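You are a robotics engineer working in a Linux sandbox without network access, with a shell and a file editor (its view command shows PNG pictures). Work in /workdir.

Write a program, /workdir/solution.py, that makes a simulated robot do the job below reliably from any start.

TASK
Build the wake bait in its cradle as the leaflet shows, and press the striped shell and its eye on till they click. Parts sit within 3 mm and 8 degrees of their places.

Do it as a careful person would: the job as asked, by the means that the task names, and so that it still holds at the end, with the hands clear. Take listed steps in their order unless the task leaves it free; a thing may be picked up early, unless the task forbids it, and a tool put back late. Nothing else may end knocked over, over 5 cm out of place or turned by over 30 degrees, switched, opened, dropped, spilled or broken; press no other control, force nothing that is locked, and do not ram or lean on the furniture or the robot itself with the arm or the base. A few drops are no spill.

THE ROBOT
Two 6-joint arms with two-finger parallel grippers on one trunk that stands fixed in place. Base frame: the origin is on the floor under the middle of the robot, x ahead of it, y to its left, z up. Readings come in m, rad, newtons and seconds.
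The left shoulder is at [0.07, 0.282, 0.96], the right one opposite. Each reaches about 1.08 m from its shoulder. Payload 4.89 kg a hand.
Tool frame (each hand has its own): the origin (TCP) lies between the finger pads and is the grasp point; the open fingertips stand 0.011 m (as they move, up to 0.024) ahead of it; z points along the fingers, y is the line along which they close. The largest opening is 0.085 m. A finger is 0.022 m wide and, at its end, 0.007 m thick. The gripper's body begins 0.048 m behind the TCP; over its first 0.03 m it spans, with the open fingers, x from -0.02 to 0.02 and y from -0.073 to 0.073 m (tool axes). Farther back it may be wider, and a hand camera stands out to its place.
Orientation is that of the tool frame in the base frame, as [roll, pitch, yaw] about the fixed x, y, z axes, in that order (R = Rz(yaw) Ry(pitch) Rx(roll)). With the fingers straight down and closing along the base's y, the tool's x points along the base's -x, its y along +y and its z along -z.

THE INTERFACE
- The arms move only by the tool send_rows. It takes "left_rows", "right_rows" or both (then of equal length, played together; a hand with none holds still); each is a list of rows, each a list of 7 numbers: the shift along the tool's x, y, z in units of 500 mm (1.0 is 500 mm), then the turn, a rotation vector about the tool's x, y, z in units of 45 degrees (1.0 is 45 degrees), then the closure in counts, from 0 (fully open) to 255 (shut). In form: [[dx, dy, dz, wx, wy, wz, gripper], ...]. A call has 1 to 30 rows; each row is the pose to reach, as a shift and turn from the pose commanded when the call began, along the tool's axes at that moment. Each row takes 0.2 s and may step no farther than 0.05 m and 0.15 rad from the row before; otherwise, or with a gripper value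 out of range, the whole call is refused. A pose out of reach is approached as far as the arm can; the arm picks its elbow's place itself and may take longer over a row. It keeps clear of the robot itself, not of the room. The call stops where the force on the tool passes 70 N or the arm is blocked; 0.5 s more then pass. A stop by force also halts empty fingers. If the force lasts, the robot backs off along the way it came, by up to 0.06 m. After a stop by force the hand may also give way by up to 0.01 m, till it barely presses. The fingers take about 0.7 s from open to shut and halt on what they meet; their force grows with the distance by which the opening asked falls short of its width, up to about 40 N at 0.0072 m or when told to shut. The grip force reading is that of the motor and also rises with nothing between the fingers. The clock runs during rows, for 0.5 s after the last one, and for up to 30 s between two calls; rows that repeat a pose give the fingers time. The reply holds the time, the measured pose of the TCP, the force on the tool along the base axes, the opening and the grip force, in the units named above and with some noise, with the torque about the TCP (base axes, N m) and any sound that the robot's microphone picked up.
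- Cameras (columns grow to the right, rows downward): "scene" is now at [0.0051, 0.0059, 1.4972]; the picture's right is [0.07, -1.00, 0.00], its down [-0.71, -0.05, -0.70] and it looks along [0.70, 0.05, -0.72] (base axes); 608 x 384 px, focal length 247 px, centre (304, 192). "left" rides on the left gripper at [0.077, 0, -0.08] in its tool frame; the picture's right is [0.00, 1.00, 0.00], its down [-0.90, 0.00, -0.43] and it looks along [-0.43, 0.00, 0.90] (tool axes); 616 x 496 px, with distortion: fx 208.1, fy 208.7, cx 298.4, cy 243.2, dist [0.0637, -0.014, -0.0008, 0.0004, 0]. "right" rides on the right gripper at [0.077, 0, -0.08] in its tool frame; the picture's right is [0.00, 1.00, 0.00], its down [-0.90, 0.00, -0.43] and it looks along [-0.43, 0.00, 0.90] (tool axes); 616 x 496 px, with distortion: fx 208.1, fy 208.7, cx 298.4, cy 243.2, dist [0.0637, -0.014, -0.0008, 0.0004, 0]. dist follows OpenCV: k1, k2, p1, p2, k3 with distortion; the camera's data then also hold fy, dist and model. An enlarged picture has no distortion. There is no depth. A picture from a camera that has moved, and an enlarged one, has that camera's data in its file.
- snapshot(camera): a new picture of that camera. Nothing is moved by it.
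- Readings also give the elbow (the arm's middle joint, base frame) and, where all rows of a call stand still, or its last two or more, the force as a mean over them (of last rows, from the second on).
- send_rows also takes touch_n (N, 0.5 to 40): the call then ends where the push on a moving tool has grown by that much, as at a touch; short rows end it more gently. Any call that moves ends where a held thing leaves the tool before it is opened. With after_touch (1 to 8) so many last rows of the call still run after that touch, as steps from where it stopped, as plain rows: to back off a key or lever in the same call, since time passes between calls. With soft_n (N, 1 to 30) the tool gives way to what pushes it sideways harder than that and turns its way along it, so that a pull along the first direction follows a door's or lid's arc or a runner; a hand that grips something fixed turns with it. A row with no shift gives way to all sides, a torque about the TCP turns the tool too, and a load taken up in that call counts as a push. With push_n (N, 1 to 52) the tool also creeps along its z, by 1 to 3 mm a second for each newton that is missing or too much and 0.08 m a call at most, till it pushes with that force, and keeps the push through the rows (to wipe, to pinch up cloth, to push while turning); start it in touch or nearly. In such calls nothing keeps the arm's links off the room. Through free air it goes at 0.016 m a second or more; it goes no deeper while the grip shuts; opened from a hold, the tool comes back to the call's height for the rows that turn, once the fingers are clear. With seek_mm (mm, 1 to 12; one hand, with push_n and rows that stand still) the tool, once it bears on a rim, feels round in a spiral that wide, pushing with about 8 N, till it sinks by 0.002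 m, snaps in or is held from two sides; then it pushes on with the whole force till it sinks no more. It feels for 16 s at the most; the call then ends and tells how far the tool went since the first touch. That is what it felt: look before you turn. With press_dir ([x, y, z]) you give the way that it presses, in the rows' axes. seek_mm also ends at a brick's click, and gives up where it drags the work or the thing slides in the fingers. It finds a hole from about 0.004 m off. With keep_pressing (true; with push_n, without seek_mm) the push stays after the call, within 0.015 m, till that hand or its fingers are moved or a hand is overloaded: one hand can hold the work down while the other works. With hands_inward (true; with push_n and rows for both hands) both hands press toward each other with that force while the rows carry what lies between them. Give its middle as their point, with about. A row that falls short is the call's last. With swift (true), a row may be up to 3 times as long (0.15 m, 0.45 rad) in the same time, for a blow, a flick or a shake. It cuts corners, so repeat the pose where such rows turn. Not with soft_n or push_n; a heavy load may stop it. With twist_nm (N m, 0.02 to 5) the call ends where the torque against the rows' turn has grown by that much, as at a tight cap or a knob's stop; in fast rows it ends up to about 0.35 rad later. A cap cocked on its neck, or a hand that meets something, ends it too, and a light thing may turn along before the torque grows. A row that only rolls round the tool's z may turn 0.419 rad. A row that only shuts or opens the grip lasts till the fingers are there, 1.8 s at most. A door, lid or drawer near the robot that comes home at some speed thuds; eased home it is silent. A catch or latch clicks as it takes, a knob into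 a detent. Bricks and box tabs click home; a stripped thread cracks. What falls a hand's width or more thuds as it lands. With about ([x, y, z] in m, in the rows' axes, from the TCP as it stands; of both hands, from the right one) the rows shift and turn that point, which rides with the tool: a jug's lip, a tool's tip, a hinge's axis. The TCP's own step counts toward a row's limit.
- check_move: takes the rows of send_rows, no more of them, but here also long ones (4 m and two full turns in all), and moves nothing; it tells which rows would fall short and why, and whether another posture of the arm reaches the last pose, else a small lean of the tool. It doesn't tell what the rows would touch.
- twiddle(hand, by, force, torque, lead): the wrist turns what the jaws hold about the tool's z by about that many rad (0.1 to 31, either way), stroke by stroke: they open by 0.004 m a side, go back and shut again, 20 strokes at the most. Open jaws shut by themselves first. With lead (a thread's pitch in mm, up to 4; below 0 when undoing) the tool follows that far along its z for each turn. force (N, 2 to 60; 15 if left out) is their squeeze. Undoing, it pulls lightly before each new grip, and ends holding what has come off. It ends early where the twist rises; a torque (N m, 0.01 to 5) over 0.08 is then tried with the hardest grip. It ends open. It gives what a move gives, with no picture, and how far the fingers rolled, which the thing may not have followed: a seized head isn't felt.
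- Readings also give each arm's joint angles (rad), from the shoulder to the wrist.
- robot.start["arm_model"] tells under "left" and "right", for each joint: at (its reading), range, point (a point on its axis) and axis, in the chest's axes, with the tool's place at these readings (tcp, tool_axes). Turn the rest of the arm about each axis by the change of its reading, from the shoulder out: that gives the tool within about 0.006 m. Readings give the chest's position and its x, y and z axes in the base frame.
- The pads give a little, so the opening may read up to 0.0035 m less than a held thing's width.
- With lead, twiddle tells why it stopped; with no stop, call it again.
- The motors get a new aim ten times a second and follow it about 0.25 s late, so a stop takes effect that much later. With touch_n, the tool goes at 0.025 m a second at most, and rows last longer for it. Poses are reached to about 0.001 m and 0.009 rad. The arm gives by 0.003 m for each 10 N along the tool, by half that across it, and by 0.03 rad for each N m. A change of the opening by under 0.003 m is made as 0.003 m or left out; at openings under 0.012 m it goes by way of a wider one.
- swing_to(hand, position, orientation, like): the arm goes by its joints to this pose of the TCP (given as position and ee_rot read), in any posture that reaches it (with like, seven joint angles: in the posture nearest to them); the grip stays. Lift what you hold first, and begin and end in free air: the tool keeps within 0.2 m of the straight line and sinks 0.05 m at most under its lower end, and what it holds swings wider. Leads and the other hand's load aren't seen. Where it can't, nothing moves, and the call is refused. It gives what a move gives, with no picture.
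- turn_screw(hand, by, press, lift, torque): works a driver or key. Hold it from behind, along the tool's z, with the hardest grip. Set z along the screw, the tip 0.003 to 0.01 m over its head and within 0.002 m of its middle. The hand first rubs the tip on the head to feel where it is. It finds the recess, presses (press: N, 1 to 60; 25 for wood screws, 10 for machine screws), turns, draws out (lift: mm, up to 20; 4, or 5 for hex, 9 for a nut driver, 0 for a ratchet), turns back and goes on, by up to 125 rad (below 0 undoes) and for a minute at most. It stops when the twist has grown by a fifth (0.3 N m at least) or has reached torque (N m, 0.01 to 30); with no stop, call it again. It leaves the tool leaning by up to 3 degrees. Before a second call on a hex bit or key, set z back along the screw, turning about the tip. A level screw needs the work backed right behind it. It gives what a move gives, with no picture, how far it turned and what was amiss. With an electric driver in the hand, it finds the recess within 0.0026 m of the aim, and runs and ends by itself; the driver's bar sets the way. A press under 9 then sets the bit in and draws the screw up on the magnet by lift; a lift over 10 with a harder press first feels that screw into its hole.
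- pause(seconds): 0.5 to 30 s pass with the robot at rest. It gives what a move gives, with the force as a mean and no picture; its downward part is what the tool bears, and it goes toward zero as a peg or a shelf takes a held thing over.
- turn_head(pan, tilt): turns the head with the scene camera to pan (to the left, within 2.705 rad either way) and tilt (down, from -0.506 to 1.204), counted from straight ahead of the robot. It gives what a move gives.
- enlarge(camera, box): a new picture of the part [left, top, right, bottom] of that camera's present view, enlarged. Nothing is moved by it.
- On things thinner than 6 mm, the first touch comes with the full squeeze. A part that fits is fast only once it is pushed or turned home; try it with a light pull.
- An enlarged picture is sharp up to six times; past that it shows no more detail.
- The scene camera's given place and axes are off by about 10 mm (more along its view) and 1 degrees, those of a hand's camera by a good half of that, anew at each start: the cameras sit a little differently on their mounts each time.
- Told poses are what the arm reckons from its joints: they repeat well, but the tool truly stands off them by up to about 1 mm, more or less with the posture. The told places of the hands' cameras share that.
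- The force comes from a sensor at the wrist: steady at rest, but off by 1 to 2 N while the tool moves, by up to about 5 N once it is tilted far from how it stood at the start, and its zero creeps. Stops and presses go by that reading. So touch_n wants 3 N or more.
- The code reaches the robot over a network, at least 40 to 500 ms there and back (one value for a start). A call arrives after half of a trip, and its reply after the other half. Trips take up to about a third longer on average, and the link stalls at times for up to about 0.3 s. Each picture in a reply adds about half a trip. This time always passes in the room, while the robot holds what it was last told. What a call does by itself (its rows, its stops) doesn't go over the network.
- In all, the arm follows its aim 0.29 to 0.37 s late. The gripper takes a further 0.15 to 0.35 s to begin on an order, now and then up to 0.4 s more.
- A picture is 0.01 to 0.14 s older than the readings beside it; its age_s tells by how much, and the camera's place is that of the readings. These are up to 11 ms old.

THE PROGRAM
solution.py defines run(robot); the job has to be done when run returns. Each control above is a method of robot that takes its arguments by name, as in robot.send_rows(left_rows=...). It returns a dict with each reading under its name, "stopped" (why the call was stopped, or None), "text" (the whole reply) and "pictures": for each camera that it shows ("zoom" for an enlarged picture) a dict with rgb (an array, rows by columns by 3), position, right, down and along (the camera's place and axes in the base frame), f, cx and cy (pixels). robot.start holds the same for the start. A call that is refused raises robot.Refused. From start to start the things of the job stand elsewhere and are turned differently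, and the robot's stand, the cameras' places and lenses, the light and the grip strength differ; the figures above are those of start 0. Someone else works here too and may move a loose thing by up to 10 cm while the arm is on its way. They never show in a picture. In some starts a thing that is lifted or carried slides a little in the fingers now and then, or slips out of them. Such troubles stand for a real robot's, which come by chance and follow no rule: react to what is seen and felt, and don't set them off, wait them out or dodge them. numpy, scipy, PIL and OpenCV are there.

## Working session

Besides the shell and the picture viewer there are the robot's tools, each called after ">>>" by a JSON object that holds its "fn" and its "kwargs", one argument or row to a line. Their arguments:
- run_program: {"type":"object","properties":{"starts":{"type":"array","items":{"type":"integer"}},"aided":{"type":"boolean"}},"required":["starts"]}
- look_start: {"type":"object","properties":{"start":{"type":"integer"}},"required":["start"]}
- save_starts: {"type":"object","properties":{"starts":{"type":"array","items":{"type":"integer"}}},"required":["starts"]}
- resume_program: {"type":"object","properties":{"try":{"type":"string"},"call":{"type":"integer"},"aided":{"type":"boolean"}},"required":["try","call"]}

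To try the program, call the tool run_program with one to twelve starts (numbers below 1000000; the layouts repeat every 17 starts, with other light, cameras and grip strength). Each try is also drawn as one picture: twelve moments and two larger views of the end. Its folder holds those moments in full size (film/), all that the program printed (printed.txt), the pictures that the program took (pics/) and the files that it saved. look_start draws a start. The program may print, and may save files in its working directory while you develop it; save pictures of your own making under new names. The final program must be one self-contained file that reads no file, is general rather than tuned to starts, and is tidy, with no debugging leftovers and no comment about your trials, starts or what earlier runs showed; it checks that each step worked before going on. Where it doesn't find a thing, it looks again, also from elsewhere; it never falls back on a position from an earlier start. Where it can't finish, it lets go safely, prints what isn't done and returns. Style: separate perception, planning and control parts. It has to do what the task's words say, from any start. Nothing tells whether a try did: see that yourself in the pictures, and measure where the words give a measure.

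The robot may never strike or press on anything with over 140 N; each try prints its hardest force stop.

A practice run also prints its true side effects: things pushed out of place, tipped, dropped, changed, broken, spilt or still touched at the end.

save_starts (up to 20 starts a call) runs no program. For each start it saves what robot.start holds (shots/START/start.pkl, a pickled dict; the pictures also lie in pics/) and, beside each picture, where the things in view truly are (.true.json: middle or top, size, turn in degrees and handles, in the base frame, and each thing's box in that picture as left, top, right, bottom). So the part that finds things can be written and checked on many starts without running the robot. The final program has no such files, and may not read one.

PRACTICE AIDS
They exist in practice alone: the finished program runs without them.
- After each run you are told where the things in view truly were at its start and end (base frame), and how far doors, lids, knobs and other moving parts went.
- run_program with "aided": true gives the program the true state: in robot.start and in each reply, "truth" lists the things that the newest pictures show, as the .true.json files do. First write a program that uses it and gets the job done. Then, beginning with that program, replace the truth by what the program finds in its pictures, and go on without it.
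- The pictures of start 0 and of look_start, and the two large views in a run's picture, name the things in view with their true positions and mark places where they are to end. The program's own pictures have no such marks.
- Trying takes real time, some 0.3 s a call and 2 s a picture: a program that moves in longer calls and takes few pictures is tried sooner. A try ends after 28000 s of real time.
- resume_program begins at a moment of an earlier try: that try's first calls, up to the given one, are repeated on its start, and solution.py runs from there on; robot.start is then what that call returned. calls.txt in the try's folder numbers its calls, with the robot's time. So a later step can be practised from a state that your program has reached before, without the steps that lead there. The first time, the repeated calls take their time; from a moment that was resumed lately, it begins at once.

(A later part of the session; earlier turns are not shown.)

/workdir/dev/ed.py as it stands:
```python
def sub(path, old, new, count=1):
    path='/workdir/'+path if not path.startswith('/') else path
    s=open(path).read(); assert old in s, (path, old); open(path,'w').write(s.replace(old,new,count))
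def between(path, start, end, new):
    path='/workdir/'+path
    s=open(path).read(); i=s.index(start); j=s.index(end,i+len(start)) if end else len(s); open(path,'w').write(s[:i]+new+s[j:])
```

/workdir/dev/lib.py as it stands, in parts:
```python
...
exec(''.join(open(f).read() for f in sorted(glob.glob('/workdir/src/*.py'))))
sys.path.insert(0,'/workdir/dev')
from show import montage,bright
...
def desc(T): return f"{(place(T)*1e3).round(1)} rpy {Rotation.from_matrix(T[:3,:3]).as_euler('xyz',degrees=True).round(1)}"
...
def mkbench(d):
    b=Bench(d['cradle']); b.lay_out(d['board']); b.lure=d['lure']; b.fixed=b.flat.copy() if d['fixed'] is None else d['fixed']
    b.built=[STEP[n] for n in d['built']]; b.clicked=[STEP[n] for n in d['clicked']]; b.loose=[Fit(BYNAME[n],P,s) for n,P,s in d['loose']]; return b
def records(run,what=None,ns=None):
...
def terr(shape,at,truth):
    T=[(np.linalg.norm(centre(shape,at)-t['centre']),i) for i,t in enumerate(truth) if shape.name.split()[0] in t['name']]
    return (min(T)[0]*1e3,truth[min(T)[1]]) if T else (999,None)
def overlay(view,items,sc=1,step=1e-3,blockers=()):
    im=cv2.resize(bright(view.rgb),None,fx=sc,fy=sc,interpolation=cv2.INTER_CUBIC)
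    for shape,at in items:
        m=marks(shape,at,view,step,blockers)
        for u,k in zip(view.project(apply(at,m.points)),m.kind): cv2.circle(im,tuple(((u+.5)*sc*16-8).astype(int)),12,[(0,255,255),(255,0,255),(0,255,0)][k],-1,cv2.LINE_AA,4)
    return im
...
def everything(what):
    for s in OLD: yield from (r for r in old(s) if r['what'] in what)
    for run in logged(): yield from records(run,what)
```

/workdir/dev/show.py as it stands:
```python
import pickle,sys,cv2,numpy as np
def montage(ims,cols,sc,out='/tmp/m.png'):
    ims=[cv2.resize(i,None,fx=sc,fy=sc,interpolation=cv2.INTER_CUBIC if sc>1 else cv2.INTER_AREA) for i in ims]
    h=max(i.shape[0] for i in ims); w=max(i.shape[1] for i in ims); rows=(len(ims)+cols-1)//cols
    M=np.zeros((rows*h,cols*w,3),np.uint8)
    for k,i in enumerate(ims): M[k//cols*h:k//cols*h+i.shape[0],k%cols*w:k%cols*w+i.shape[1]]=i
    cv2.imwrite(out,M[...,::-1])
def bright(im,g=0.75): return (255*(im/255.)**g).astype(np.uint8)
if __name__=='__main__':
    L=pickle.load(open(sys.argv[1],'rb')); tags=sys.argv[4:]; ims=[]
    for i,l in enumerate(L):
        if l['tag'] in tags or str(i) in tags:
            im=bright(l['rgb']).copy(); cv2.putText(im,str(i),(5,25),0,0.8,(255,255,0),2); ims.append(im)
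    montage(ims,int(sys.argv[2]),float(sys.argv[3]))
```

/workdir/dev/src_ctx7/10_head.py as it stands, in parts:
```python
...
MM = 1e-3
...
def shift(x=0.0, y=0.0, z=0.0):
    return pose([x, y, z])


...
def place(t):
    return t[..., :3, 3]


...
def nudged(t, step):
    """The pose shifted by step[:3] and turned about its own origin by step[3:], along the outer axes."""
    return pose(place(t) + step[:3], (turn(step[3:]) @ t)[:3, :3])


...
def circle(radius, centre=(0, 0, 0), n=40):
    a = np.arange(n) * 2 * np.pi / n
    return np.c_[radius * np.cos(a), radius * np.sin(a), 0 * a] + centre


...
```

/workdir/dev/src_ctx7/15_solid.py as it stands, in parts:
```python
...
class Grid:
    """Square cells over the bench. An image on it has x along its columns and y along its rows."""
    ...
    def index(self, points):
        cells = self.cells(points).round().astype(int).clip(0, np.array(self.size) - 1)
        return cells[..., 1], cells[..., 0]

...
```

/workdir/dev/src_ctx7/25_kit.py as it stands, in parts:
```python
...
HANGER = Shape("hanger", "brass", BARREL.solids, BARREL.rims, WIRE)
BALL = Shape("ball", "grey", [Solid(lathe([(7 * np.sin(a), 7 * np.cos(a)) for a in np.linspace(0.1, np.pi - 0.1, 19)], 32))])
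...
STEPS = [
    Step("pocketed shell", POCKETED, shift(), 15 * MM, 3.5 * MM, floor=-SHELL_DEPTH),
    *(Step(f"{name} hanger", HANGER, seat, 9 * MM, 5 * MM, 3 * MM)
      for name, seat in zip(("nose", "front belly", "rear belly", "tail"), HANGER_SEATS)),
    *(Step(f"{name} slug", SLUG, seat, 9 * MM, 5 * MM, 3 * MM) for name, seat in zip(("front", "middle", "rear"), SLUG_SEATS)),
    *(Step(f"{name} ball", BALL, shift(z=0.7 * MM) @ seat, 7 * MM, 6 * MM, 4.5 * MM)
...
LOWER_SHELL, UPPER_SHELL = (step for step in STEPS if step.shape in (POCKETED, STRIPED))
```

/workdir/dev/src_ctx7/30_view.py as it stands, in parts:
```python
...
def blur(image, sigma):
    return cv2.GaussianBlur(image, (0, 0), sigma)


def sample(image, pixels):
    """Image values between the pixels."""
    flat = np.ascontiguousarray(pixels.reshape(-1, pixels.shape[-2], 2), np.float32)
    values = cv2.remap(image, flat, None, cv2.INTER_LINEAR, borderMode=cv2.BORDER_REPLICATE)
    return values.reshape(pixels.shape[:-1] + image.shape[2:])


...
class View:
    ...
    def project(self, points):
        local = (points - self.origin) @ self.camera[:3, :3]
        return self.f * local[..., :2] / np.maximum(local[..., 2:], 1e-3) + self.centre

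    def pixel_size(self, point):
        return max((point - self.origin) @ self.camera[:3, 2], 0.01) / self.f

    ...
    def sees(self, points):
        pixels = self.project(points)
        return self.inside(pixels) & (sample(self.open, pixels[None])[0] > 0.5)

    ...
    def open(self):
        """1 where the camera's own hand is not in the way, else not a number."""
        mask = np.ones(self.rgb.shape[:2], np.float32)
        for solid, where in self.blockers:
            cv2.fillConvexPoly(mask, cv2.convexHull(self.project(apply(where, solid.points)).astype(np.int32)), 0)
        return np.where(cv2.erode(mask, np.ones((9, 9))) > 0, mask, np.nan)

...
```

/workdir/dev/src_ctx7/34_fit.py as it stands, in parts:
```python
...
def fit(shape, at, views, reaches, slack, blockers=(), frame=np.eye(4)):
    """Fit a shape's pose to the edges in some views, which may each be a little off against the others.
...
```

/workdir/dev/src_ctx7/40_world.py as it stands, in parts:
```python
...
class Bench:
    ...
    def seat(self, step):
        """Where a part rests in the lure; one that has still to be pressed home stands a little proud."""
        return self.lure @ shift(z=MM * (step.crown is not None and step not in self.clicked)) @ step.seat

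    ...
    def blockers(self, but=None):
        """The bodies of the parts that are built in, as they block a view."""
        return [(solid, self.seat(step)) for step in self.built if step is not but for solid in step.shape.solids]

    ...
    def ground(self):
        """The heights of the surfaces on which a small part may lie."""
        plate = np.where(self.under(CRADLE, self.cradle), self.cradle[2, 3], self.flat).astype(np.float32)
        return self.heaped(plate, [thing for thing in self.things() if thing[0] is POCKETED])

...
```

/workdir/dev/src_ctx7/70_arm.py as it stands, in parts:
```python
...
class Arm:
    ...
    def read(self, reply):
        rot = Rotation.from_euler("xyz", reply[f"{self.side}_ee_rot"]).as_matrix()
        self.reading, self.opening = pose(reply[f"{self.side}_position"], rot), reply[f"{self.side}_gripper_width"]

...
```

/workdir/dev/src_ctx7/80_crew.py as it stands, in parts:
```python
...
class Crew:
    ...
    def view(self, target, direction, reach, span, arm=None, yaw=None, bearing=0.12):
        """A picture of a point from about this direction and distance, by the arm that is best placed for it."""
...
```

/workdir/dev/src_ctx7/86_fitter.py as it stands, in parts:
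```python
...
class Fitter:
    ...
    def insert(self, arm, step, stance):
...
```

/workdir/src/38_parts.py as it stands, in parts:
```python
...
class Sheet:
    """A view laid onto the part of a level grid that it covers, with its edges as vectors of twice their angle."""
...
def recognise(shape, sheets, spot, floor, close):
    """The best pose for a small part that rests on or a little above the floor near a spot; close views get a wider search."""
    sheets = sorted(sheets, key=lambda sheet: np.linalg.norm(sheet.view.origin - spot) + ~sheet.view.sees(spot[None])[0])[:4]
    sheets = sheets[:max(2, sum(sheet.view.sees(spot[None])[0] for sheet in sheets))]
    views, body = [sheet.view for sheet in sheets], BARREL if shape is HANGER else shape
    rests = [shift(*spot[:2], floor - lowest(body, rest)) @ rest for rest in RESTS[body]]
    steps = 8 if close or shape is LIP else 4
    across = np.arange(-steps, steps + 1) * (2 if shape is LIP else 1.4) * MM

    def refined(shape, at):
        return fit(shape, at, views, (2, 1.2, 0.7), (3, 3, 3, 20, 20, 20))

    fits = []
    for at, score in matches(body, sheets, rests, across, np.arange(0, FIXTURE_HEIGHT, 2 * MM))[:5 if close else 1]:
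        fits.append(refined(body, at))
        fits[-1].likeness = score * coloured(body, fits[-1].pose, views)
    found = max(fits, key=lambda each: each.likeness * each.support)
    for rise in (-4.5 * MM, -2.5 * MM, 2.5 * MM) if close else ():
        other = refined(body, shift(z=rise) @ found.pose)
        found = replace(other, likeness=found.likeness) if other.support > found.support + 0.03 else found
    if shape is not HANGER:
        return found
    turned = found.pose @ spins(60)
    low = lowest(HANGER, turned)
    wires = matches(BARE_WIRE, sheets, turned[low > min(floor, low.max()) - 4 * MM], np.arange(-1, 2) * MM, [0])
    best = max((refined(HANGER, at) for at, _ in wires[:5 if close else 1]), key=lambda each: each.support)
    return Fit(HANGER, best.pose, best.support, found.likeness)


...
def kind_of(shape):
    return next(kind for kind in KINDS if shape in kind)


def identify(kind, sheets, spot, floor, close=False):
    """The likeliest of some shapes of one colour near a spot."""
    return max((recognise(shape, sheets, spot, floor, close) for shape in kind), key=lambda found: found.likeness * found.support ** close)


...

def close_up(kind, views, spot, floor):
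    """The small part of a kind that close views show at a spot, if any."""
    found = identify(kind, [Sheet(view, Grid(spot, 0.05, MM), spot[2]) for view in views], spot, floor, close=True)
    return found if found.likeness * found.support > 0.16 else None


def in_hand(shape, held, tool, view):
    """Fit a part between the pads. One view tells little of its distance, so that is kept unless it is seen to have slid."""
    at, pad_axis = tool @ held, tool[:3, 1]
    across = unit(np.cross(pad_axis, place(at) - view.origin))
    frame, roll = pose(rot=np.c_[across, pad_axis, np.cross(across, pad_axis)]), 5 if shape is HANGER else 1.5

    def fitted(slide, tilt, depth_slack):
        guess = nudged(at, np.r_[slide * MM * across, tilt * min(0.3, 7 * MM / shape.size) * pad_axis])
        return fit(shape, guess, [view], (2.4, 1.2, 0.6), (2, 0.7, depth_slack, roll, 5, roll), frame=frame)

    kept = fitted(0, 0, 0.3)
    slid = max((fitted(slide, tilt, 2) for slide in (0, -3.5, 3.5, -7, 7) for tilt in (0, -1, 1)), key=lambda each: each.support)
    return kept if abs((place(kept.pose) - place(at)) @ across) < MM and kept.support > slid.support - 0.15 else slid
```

View /tmp/m.png

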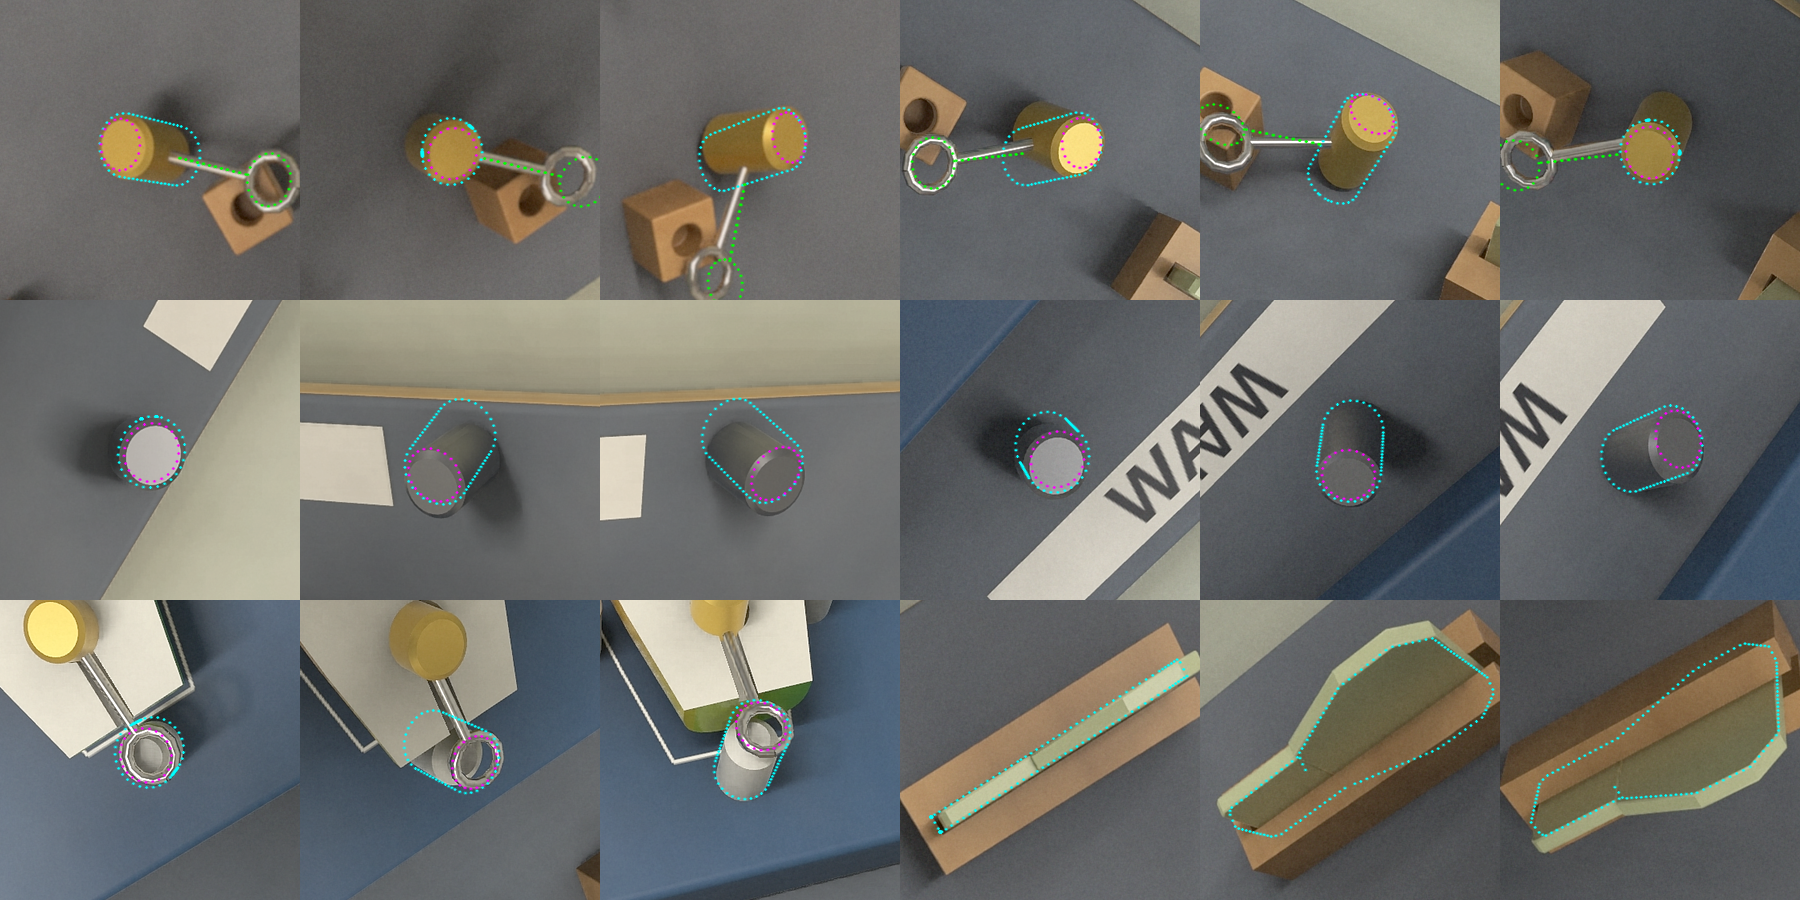

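```bash
cd /workdir; cat > /tmp/e.py <<'EOF'
import sys; sys.path.insert(0,'/workdir/dev')
from ed import *
sub('src/38_parts.py','''    for rise in (-4.5 * MM, -2.5 * MM, 2.5 * MM) if close else ():
        other = refined(body, shift(z=rise) @ found.pose)
        found = replace(other, likeness=found.likeness) if other.support > found.support + 0.03 else found
    if shape is not HANGER:
        return found
''','''    if shape is not HANGER:
        return found
''')
between('src/38_parts.py','def close_up(','def in_hand','''def shaken(found, views):
    """A fit improved by starting it again from nearby poses."""
    jolts = [np.r_[size * MM * axis, 0 * X] for size in (-5, -2.5, 2.5, 5) for axis in (X, Y, Z)]
    jolts += [np.r_[np.cross(9 * MM * Z, tilt), tilt] for tilt in circle(0.2, n=6)]
    for _ in range(3):
        before = found.support
        for jolt in jolts:
            other = fit(found.shape, nudged(found.pose, jolt), views, (3, 1.5, 0.7), (4, 4, 4, 20, 20, 20))
            found = replace(other, likeness=found.likeness) if other.support > found.support + 0.01 else found
        if found.support < before + 0.05:
            break
    return found


def close_up(kind, views, spot, floor):
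    """The small part of a kind that close views show at a spot, if any."""
    found = identify(kind, [Sheet(view, Grid(spot, 0.05, MM), spot[2]) for view in views], spot, floor, close=True)
    return shaken(found, views) if found.likeness * found.support > 0.14 else None


''')
EOF
python3 /tmp/e.py; cat > /tmp/c.py <<'EOF'
exec(open('/workdir/dev/lib.py').read())
part=int(sys.argv[1]); out=[]
for k,r in enumerate(everything(['close'])):
    if k%2!=part: continue
    b=mkbench(r['bench']); spot=r['spot']; t0=time.time()
    f=close_up(kind_of(r['kind']),r['views'],spot,b.ground()[b.grid.index(spot)])
    if f is None: continue
    e,t=terr(f.shape,f.pose,r['truth'])
    print(f.shape.name,'%.2f*%.2f=%.2f'%(f.likeness,f.support,f.likeness*f.support),'e%.1f'%e,r['run'],r['n'],desc(f.pose),t and e<10 and t.get('tilt'),'%.1fs'%(time.time()-t0),flush=True)
EOF
export OMP_NUM_THREADS=1; (python3 /tmp/c.py 0 > /tmp/c0.txt & python3 /tmp/c.py 1 > /tmp/c1.txt; wait); cat /tmp/c0.txt /tmp/c1.txt | sort -k1,1 -t' ' -k2,2 | awk '{e=substr($3,2)+0; split($2,a,/[*=]/); if (e>2.0 || a[2]<0.72 || $(NF-1)+0>5) print}' | cut -c1-140; cat /tmp/c0.txt /tmp/c1.txt | wc -l
```

```text
ball 0.45*0.37=0.17 e22.6 027_start4 785 [789.1  74.4 801.7] rpy [-1.8  0.4 -1.2] False 0.7s
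ball 0.45*0.38=0.17 e23.4 027_start4 550 [789.3  73.1 802.5] rpy [-0.6 -0.1 -0.3] False 0.7s
ball 0.47*0.38=0.18 e22.1 027_start4 556 [789.1  74.3 801.1] rpy [-1.9  1.  -0.3] False 0.6s
ball 0.47*0.68=0.32 e21.8 027_start4 773 [796.8  84.9 781. ] rpy [-8.2 -6.5  2.3] False 1.0s
ball 0.52*0.56=0.29 e2.3 027_start4 626 [777.2  97.4 784.2] rpy [ 8.7  4.2 -4.5] 2 1.0s
ball 0.54*0.52=0.28 e2.2 027_start4 743 [778.4  72.8 783.8] rpy [-1.6 -6.2  4.9] 2 1.0s
ball 0.54*0.52=0.28 e3.1 027_start4 670 [777.2  73.3 784.9] rpy [9.1 4.3 3.7] 2 0.6s
ball 0.56*0.51=0.28 e3.5 027_start4 502 [777.1  72.9 785.2] rpy [-12.4   4.2   6.9] 2 0.7s
ball 0.56*0.58=0.32 e2.3 027_start4 532 [777.9  73.3 784.2] rpy [-3.7 -4.8  5.2] 2 0.6s
ball 0.57*0.63=0.36 e2.0 027_start4 767 [777.8  73.4 783.9] rpy [  7.6   3.  -11.3] 2 1.0s
eye 0.44*0.90=0.40 e0.9 old5 3 [ 726.8 -128.5  756.2] rpy [-90.    1.3   2.2] 90 1.1s
eye 0.56*0.94=0.53 e1.2 old10 2 [ 666.  -122.6  756.2] rpy [179.9  -0.   -3. ] 180 1.2s
eye 0.57*0.93=0.53 e1.4 027_start10 76 [ 666.7 -123.3  755.5] rpy [-180.    -0.1    0.1] 180 1.2s
eye 0.57*0.98=0.56 e1.9 old13 0 [ 869.7 -280.7  745.8] rpy [-179.9    0.2   -1.7] 180 1.2s
eye 0.59*0.99=0.58 e2.3 old16 3 [ 853.3 -181.5  755.9] rpy [-0.  -0.3 -1.6] 0 1.2s
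hanger 0.37*0.94=0.35 e1.1 old2 1 [ 846.7 -203.5  759.2] rpy [ -4.2 -17.8 -41.4] 18 1.7s
hanger 0.38*0.92=0.34 e1.4 027_start2 119 [ 846.8 -203.7  759.5] rpy [ -4.3 -17.6 -41.5] 18 1.8s
hanger 0.39*0.93=0.36 e2.4 old16 1 [ 882.6 -227.2  758.8] rpy [ -9.3 -13.2  38.2] 16 1.8s
hanger 0.45*0.90=0.41 e0.3 027_start4 122 [822.1 -70.2 758.9] rpy [  0.7 -15.  -48.9] 15 1.2s
hanger 0.48*0.92=0.45 e0.7 old6 3 [ 798.5 -138.1  754.3] rpy [ 92.1 -77.7  71. ] 90 1.6s
hanger 0.51*0.91=0.47 e1.3 old7 5 [602.  -26.1 745.4] rpy [-90.2  -2.9 -74.7] 90 1.1s
hanger 0.51*0.92=0.47 e0.4 027_start4 110 [ 723.4 -178.1  758.6] rpy [ -0.2 -10.3 137.7] 10 1.2s
hanger 0.51*0.94=0.48 e1.6 old3 3 [ 801.2 -138.2  754.6] rpy [89.7 -2.6 89.9] 90 1.1s
hanger 0.52*0.90=0.46 e1.4 old3 5 [607.4  41.5 745. ] rpy [ 89.8  -2.4 148.7] 90 1.1s
hanger 0.52*0.92=0.48 e2.5 old7 4 [826.8 -45.4 758.1] rpy [   0.1   -0.2 -116.4] 0 1.2s
hanger 0.53*0.91=0.48 e2.2 old0 4 [885.1 -35.2 758.3] rpy [  0.1   0.1 -86.6] 0 1.2s
hanger 0.53*0.92=0.49 e1.2 old11 0 [ 828.  -221.   744.5] rpy [-89.8   0.5  -8.1] 90 1.2s
hanger 0.53*0.94=0.50 e124.0 old16 5 [938.9 -87.9 758.5] rpy [   0.4   -0.3 -125.4] False 1.3s
hanger 0.54*0.91=0.49 e173.9 old10 5 [953.3 116.1 758.8] rpy [ -0.3  -0.1 104.7] False 1.3s
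hanger 0.54*0.91=0.49 e2.5 old16 4 [ 788.1 -127.5  758.3] rpy [ 0.  -0.  34.9] 0 1.3s
hanger 0.54*0.93=0.50 e0.7 old8 4 [799.2 -38.8 758.5] rpy [  4.3 -10.1 155.6] 11 1.3s
hanger 0.55*0.89=0.49 e1.2 old3 0 [ 825.  -270.1  745.4] rpy [93.1  0.2 15.2] 90 1.1s
hanger 0.55*0.89=0.49 e2.2 old7 3 [ 946.9 -149.3  758.4] rpy [-0.1  0.   2.5] 0 1.2s
hanger 0.55*0.93=0.51 e2.5 old16 0 [ 932.3 -214.3  758.7] rpy [ -0.1  -0.1 -27.7] 0 1.2s
lip 0.41*0.68=0.28 e1.4 old5 2 [ 780.4 -171.   768.9] rpy [ -0.    0.4 -90.6] 0 1.8s
lip 0.41*0.71=0.29 e1.5 old3 2 [ 730.4 -221.5  767.8] rpy [  0.   -0.4 -89.5] 0 1.8s
lip 0.42*0.71=0.30 e2.2 old16 2 [ 828.1 -219.   768.4] rpy [ -0.7  -2.2 -90.1] 0 1.8s
lip 0.43*0.69=0.29 e0.6 027_start4 170 [ 779.5 -170.3  768.1] rpy [ -0.3  -0.4 -89.5] 0 2.4s
lip 0.43*0.69=0.30 e1.3 old11 2 [ 731.1 -170.4  768.4] rpy [  0.4   0.6 -89.6] 0 1.9s
slug 0.31*0.55=0.17 e95.4 027_start4 797 [687.6  83.4 752.1] rpy [85.5 48.3 -4.1] False 0.8s
slug 0.32*0.57=0.18 e18.8 027_start4 321 [687.6 112.2 751.8] rpy [88.  -9.4  0.4] False 0.7s
slug 0.34*0.51=0.18 e95.5 027_start4 676 [687.2  69.  752.9] rpy [ 88.5 -12.2   0.3] False 0.7s
slug 0.35*0.50=0.17 e61.3 027_start4 399 [687.2  69.3 754. ] rpy [ 88.7 -12.2   0.1] False 0.7s
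slug 0.35*0.50=0.18 e146.3 027_start4 140 [808.2   6.8 769.5] rpy [-0.6 10.6  4.8] False 1.2s
slug 0.36*0.54=0.20 e27.1 027_start4 315 [687.1  68.9 752.8] rpy [89.1  6.7 -0. ] False 1.2s
slug 0.38*0.63=0.24 e101.1 027_start4 632 [786.3 -26.4 772.8] rpy [  0.5   3.4 -17.3] False 0.8s
slug 0.41*0.74=0.30 e2.2 old16 6 [751.1   0.1 758.3] rpy [-0.3  0.1  2.9] 0 1.3s
slug 0.41*0.76=0.32 e2.1 old16 8 [751.  236.6 757.9] rpy [ 0.3 -0.5  3.4] 0 0.8s
slug 0.44*0.64=0.28 e1.5 old16 7 [754.6  80.2 758.6] rpy [1.9 0.4 0.6] 0 1.3s
slug 0.44*0.65=0.28 e1.0 old8 8 [800.7 421.5 744.6] rpy [89.5  7.4  1.9] 90 0.8s
slug 0.44*0.69=0.31 e0.9 old2 6 [695.7 178.4 758.6] rpy [-0.3 -0.   2.9] 0 1.1s
slug 0.44*0.87=0.38 e1.0 old3 7 [611.4 226.3 745.9] rpy [92.8 87.8 90.7] 90 0.7s
slug 0.45*0.71=0.32 e1.6 old10 8 [900.1 321.  758.8] rpy [0.1 0.5 1.8] 0 1.3s
slug 0.46*0.70=0.32 e1.1 027_start2 113 [695.7 178.2 758.6] rpy [-0.4  0.1 -0.5] 0 0.8s
slug 0.46*0.93=0.43 e1.3 old0 9 [694.  328.6 745.5] rpy [90.5 -5.5 -1.3] 90 0.7s
slug 0.48*0.91=0.43 e1.9 old7 7 [602.  295.9 746.2] rpy [149.7  89.7 149.4] 90 0.8s
157
```

```bash
cd /workdir; cat > /tmp/c3.py <<'EOF'
exec(open('/workdir/dev/lib.py').read())
ims=[]
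r=next(records('027_start4',['close'],[773])); b=mkbench(r['bench'])
for st in STEPS[1:12]:
    at=b.seat(st)
    f=fit(st.shape, at, r['views'], (2, 1, 0.6), (1.5, 1.5, 2, 3, 3, 5), b.blockers(but=st), b.lure)
    g=fit(st.shape, at, r['views'], (3, 1.5, 0.8), (3, 3, 3, 6, 6, 10), b.blockers())
    print(st.name,st in b.built,'%.2f'%f.support,(place(f.pose)-place(at))*1e3,'%.2f'%g.support,(place(g.pose)-place(at))*1e3)
ims+=[overlay(v,[]) for v in r['views']]
for run in ('027_start2','027_start10'):
  R=list(records(run,['sits']))
  for r in R:
    print(run,r['n'],r['shape'].name,len(r['views']),'%.2f'%r['support'],(place(r['pose'])-place(r['at']))*1e3)
  ims+=[overlay(v,[]) for v in [x for x in R if len(x['views'])==3][0]['views']]
montage(ims,3,0.9)
EOF
python3 /tmp/c3.py
```

```text
nose hanger True 0.73 [ 0.68 -0.73 -0.37] 0.00 [0. 0. 0.]
front belly hanger True 0.82 [ 0.68 -1.48  0.57] 0.72 [ 0.84 -0.62  1.49]
rear belly hanger True 0.00 [0. 0. 0.] 0.00 [0. 0. 0.]
tail hanger True 0.00 [0. 0. 0.] 0.00 [0. 0. 0.]
front slug True 0.46 [ 0.37 -0.87 -0.34] 0.00 [0. 0. 0.]
middle slug True 0.53 [ 0.38 -0.92 -0.25] 0.00 [0. 0. 0.]
rear slug False 0.27 [ 0.07  0.37 -0.23] 0.28 [ 0.27  0.35 -1.19]
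middle ball False 0.65 [ 0.01 -1.49 -0.04] 0.65 [ 0.   -1.64 -0.01]
front ball False 0.53 [ 0.59 -1.12  0.24] 0.56 [ 0.03 -1.75  0.2 ]
rear ball False 0.62 [ 0.02 -1.37 -0.12] 0.64 [ 0.04 -1.48 -0.1 ]
diving lip False 0.23 [-0.18 -0.41 -0.34] 0.31 [ 0.96 -0.68 -0.91]
027_start2 162 pocketed shell 1 0.98 [-0.16 -0.19  0.52]
027_start2 181 hanger 1 0.89 [ 1.07 -0.38 -0.63]
027_start2 199 hanger 1 0.75 [-0.54  0.08 -1.17]
027_start2 233 hanger 1 0.85 [ 0.39  0.56 -0.72]
027_start2 253 hanger 1 0.90 [0.45 0.08 0.06]
027_start2 272 slug 1 0.90 [-0.52 -0.51 -0.1 ]
027_start2 291 slug 1 0.81 [ 0.02  0.11 -0.37]
027_start2 310 slug 1 0.92 [ 0.6  -0.2  -0.27]
027_start2 333 ball 1 1.00 [-0.21 -0.79 -0.22]
027_start2 354 ball 1 1.00 [-0.17 -0.1  -0.15]
027_start2 375 ball 1 1.00 [ 0.05 -0.08 -0.3 ]
027_start2 394 lip 1 0.97 [0.21 0.16 0.53]
027_start2 401 pocketed shell 3 0.81 [-0.27 -0.28  0.92]
027_start2 401 hanger 3 0.80 [-0.02 -0.23 -0.98]
027_start2 401 hanger 3 0.79 [ 0.08 -0.06 -1.14]
027_start2 401 hanger 3 0.84 [ 0.22 -0.02 -1.39]
027_start2 401 hanger 3 0.85 [ 0.46  0.07 -1.45]
027_start2 401 slug 3 0.80 [ 0.23 -0.37 -1.08]
027_start2 401 slug 3 0.80 [ 0.52 -0.13 -0.94]
027_start2 401 slug 3 0.74 [ 0.66 -0.02 -0.84]
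027_start2 401 ball 3 0.59 [-0.1   0.14 -1.16]
027_start2 401 ball 3 0.58 [ 0.31  0.46 -1.15]
027_start2 401 ball 3 0.61 [-0.03 -0.35 -1.62]
027_start2 401 lip 3 0.87 [1.19 0.29 0.01]
027_start2 436 striped shell 1 0.97 [-0.69  0.32  0.63]
027_start2 480 eye 1 1.00 [-0.86  0.01 -0.35]
027_start10 162 pocketed shell 1 0.94 [-0.87  0.13  1.12]
027_start10 181 hanger 1 0.88 [ 0.32 -0.22 -1.04]
027_start10 202 hanger 1 0.98 [-0.08  0.22  0.11]
027_start10 221 hanger 1 0.98 [ 0.36 -0.6   0.14]
027_start10 241 hanger 1 0.77 [-0.09 -0.12 -0.36]
027_start10 260 slug 1 0.85 [ 0.09 -0.19 -0.35]
027_start10 279 slug 1 0.89 [ 0.12 -0.34 -0.19]
027_start10 299 slug 1 0.82 [-0.11  0.33 -0.39]
027_start10 318 ball 1 0.98 [-0.05  0.08 -0.24]
027_start10 338 ball 1 1.00 [-0.33  0.2  -0.26]
027_start10 361 ball 1 0.64 [-0.61  0.45 -0.75]
027_start10 382 lip 1 0.91 [-0.58  0.13 -0.09]
027_start10 389 pocketed shell 3 0.98 [-0.14 -0.48  1.  ]
027_start10 389 hanger 3 0.79 [ 0.24 -0.07 -0.74]
027_start10 389 hanger 3 0.85 [ 0.34 -0.14 -0.83]
027_start10 389 hanger 3 0.82 [ 0.6  -0.07 -0.56]
027_start10 389 hanger 3 0.79 [ 0.22  0.28 -0.56]
027_start10 389 slug 3 0.83 [ 0.38 -0.24 -0.52]
027_start10 389 slug 3 0.82 [ 0.39 -0.25 -0.37]
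027_start10 389 slug 3 0.81 [ 0.23  0.17 -0.39]
027_start10 389 ball 3 0.82 [-0.34  0.02 -0.7 ]
027_start10 389 ball 3 0.80 [-0.26 -0.05 -0.64]
027_start10 389 ball 3 0.74 [-0.14 -0.14 -0.64]
027_start10 389 lip 3 0.89 [-0.19 -0.03 -0.71]
027_start10 426 striped shell 1 0.92 [0.11 0.21 0.31]
027_start10 663 eye 1 1.00 [0.43 0.45 0.13]
```

View /tmp/m.png

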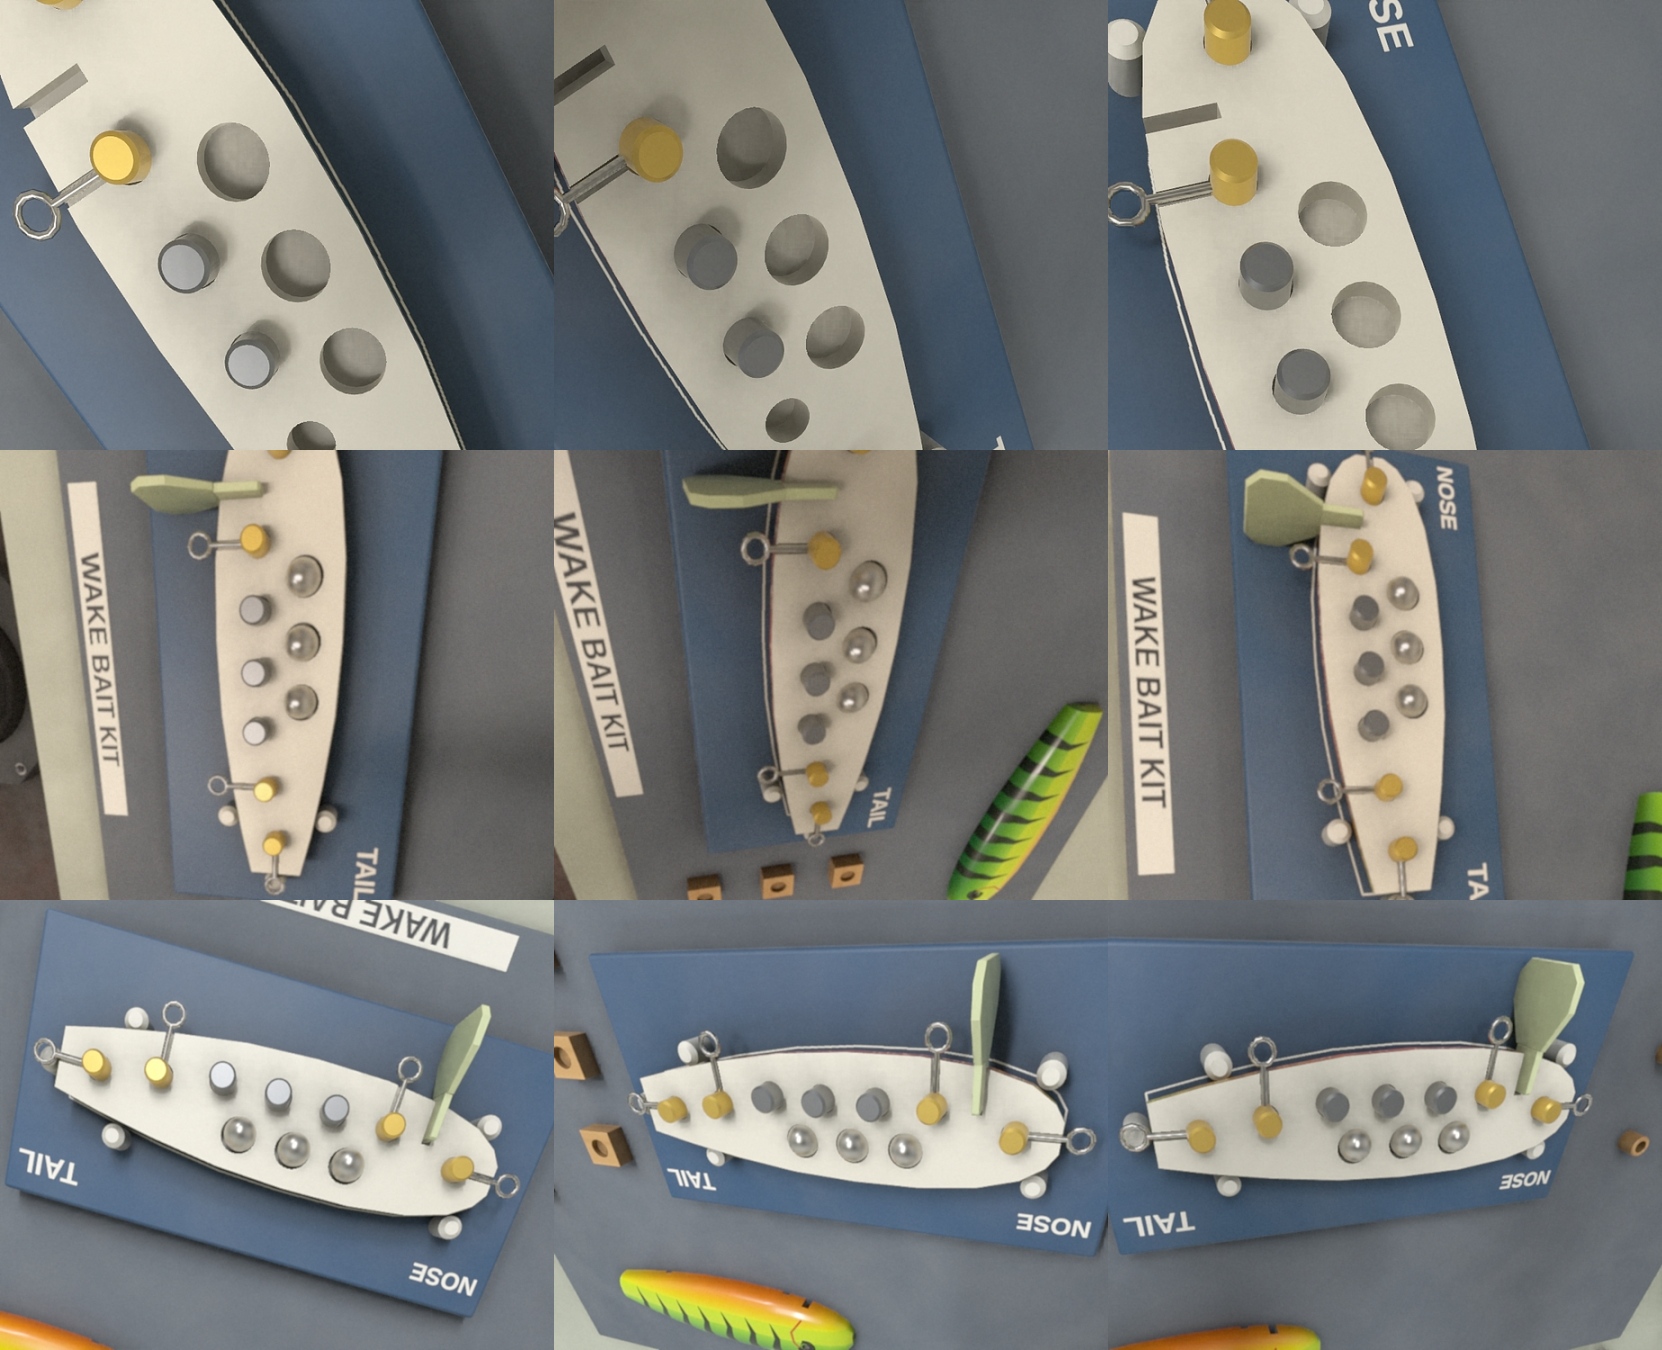

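```bash
cd /workdir; cat > /tmp/g.py <<'EOF'
exec(open('/workdir/dev/lib.py').read())
def glint(view, point):
    n = np.arange(-20, 21) * 0.35 * MM
    patch = np.log(sample(view.soft, view.project(point) + np.stack(np.meshgrid(n, n), -1) / view.pixel_size(point)).mean(2) + 10)
    peak = blur(patch, 1) - cv2.morphologyEx(blur(patch, 1), cv2.MORPH_OPEN, cv2.getStructuringElement(cv2.MORPH_ELLIPSE,(17,17)))
    return peak[np.hypot(n, n[:, None]) < 4.5 * MM].max()
def show(tag,r,p): print(tag,r['run'],r['n'],' '.join('%.2f'%glint(v,p) for v in r['views'] if v.sees(p[None])[0]),flush=True)
for r in everything(['close','sits','approach','refit_base']):
    b=mkbench(r['bench'])
    if r['what']=='close':
        for t in r['truth']:
            if 'rattle' in t['name'] and np.linalg.norm(t['centre']-r['spot'])<0.008: show('ball',r,np.array(t['centre']))
            if 'slug' in t['name'] and np.linalg.norm(t['centre']-r['spot'])<0.008: show('slug',r,np.array(t['centre']))
    elif r['shape'] is BALL: show('ball_'+r['what'],r,place(r['pose']))
    if r['what'] in('close','refit_base') and LOWER_SHELL in b.built and UPPER_SHELL not in b.built:
        for st in STEPS:
            if st.shape is BALL and st not in b.built and all(v.sees(place(b.seat(st))[None])[0] for v in r['views']): show('empty_'+r['what'],r,place(b.seat(st)))
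EOF
python3 /tmp/g.py > /tmp/g.txt; for k in ball ball_sits ball_approach slug empty_close empty_refit_base; do echo "$k: $(grep "^$k " /tmp/g.txt | cut -d' ' -f4- | tr '\n' '|')"; done
```

```text
ball: 0.97 1.01 0.98|1.06 1.05 0.98|1.07 1.12 1.03|0.97 0.92 0.88|0.87 0.70 0.85|0.86 0.83 0.86|0.84 0.83 0.69|0.96 0.81 0.89|0.90 0.79 0.92|0.94 0.87 0.91|0.90 0.79 0.95|0.96 0.93 0.94|0.89 0.98 0.89|
ball_sits: 0.83|0.87|0.83|0.75 0.73 0.80|0.74 0.66 0.77|0.74 0.72 0.83|0.94|0.98|0.98|0.87 0.84 0.83|0.86 0.79 0.86|0.86 0.83 0.86|
ball_approach: 0.85|0.83|0.91|1.07|1.09|0.71|
slug: 0.13 0.23 0.28|0.10 0.12 0.46|0.67 0.62 0.15|0.11 0.10 0.56|0.08 0.18 0.54|0.35 0.18 0.46|0.87 0.18 0.24|0.13 0.14 0.55|0.10 0.17 0.61|0.16 0.14 0.46|0.12 0.11 0.43|0.17 0.08 0.31|0.10 0.18 0.26|0.10 0.16 0.36|0.10 0.15 0.42|0.15 0.13 0.53|0.85 0.08 0.36|0.13 0.25 0.56|0.10 0.07 0.29|0.36 0.30 0.09|0.16 0.12 0.55|0.09 0.11 0.61|0.07 0.08 0.41|0.12 0.12 0.44|0.10 0.11 0.70|0.10 0.15 0.43|0.22 0.28 0.41|0.11 0.13 0.55|0.09 0.22 0.42|0.11 0.21 0.53|0.18 0.13 0.49|0.10 0.08 0.68|0.12 0.19 0.66|0.14 0.21 0.63|0.17 0.17 0.58|0.08 0.08 0.58|0.14 0.14 0.55|0.16 0.10 0.53|0.12 0.11 0.57|0.15 0.12 0.56|0.12 0.14 0.50|
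empty_close: 0.04 0.05 0.04|0.04 0.05 0.05|0.05 0.04 0.05|0.04 0.05 0.05|0.03 0.05 0.05|0.04 0.05 0.05|0.06 0.05 0.05|0.07 0.07 0.04|0.05 0.03 0.05|0.07 0.06 0.05|0.04 0.10 0.07|0.05 0.04 0.04|0.05 0.05 0.06|0.04 0.08 0.06|0.07 0.04 0.05|0.07 0.05 0.05|0.05 0.04 0.05|0.06 0.04 0.05|0.06 0.06 0.06|0.04 0.04 0.05|0.06 0.05 0.06|0.03 0.05 0.05|0.05 0.05 0.05|0.06 0.04 0.06|0.04 0.05 0.05|0.03 0.05 0.05|0.04 0.05 0.04|0.05 0.06 0.06|0.06 0.06 0.05|0.06 0.04 0.06|0.05 0.05 0.06|0.05 0.06 0.06|0.08 0.04 0.05|0.06 0.05 0.05|0.04 0.09 0.05|0.06 0.05 0.06|
empty_refit_base: 0.04|0.07|0.08|0.09|0.06|0.05|0.09|0.06|0.07|0.07|0.08|0.08|0.06|0.10|0.05|0.04|0.05|0.05|0.08|0.06|0.06|0.06|0.06|0.16|0.05|0.06|0.08|0.06|0.06|0.07|
```

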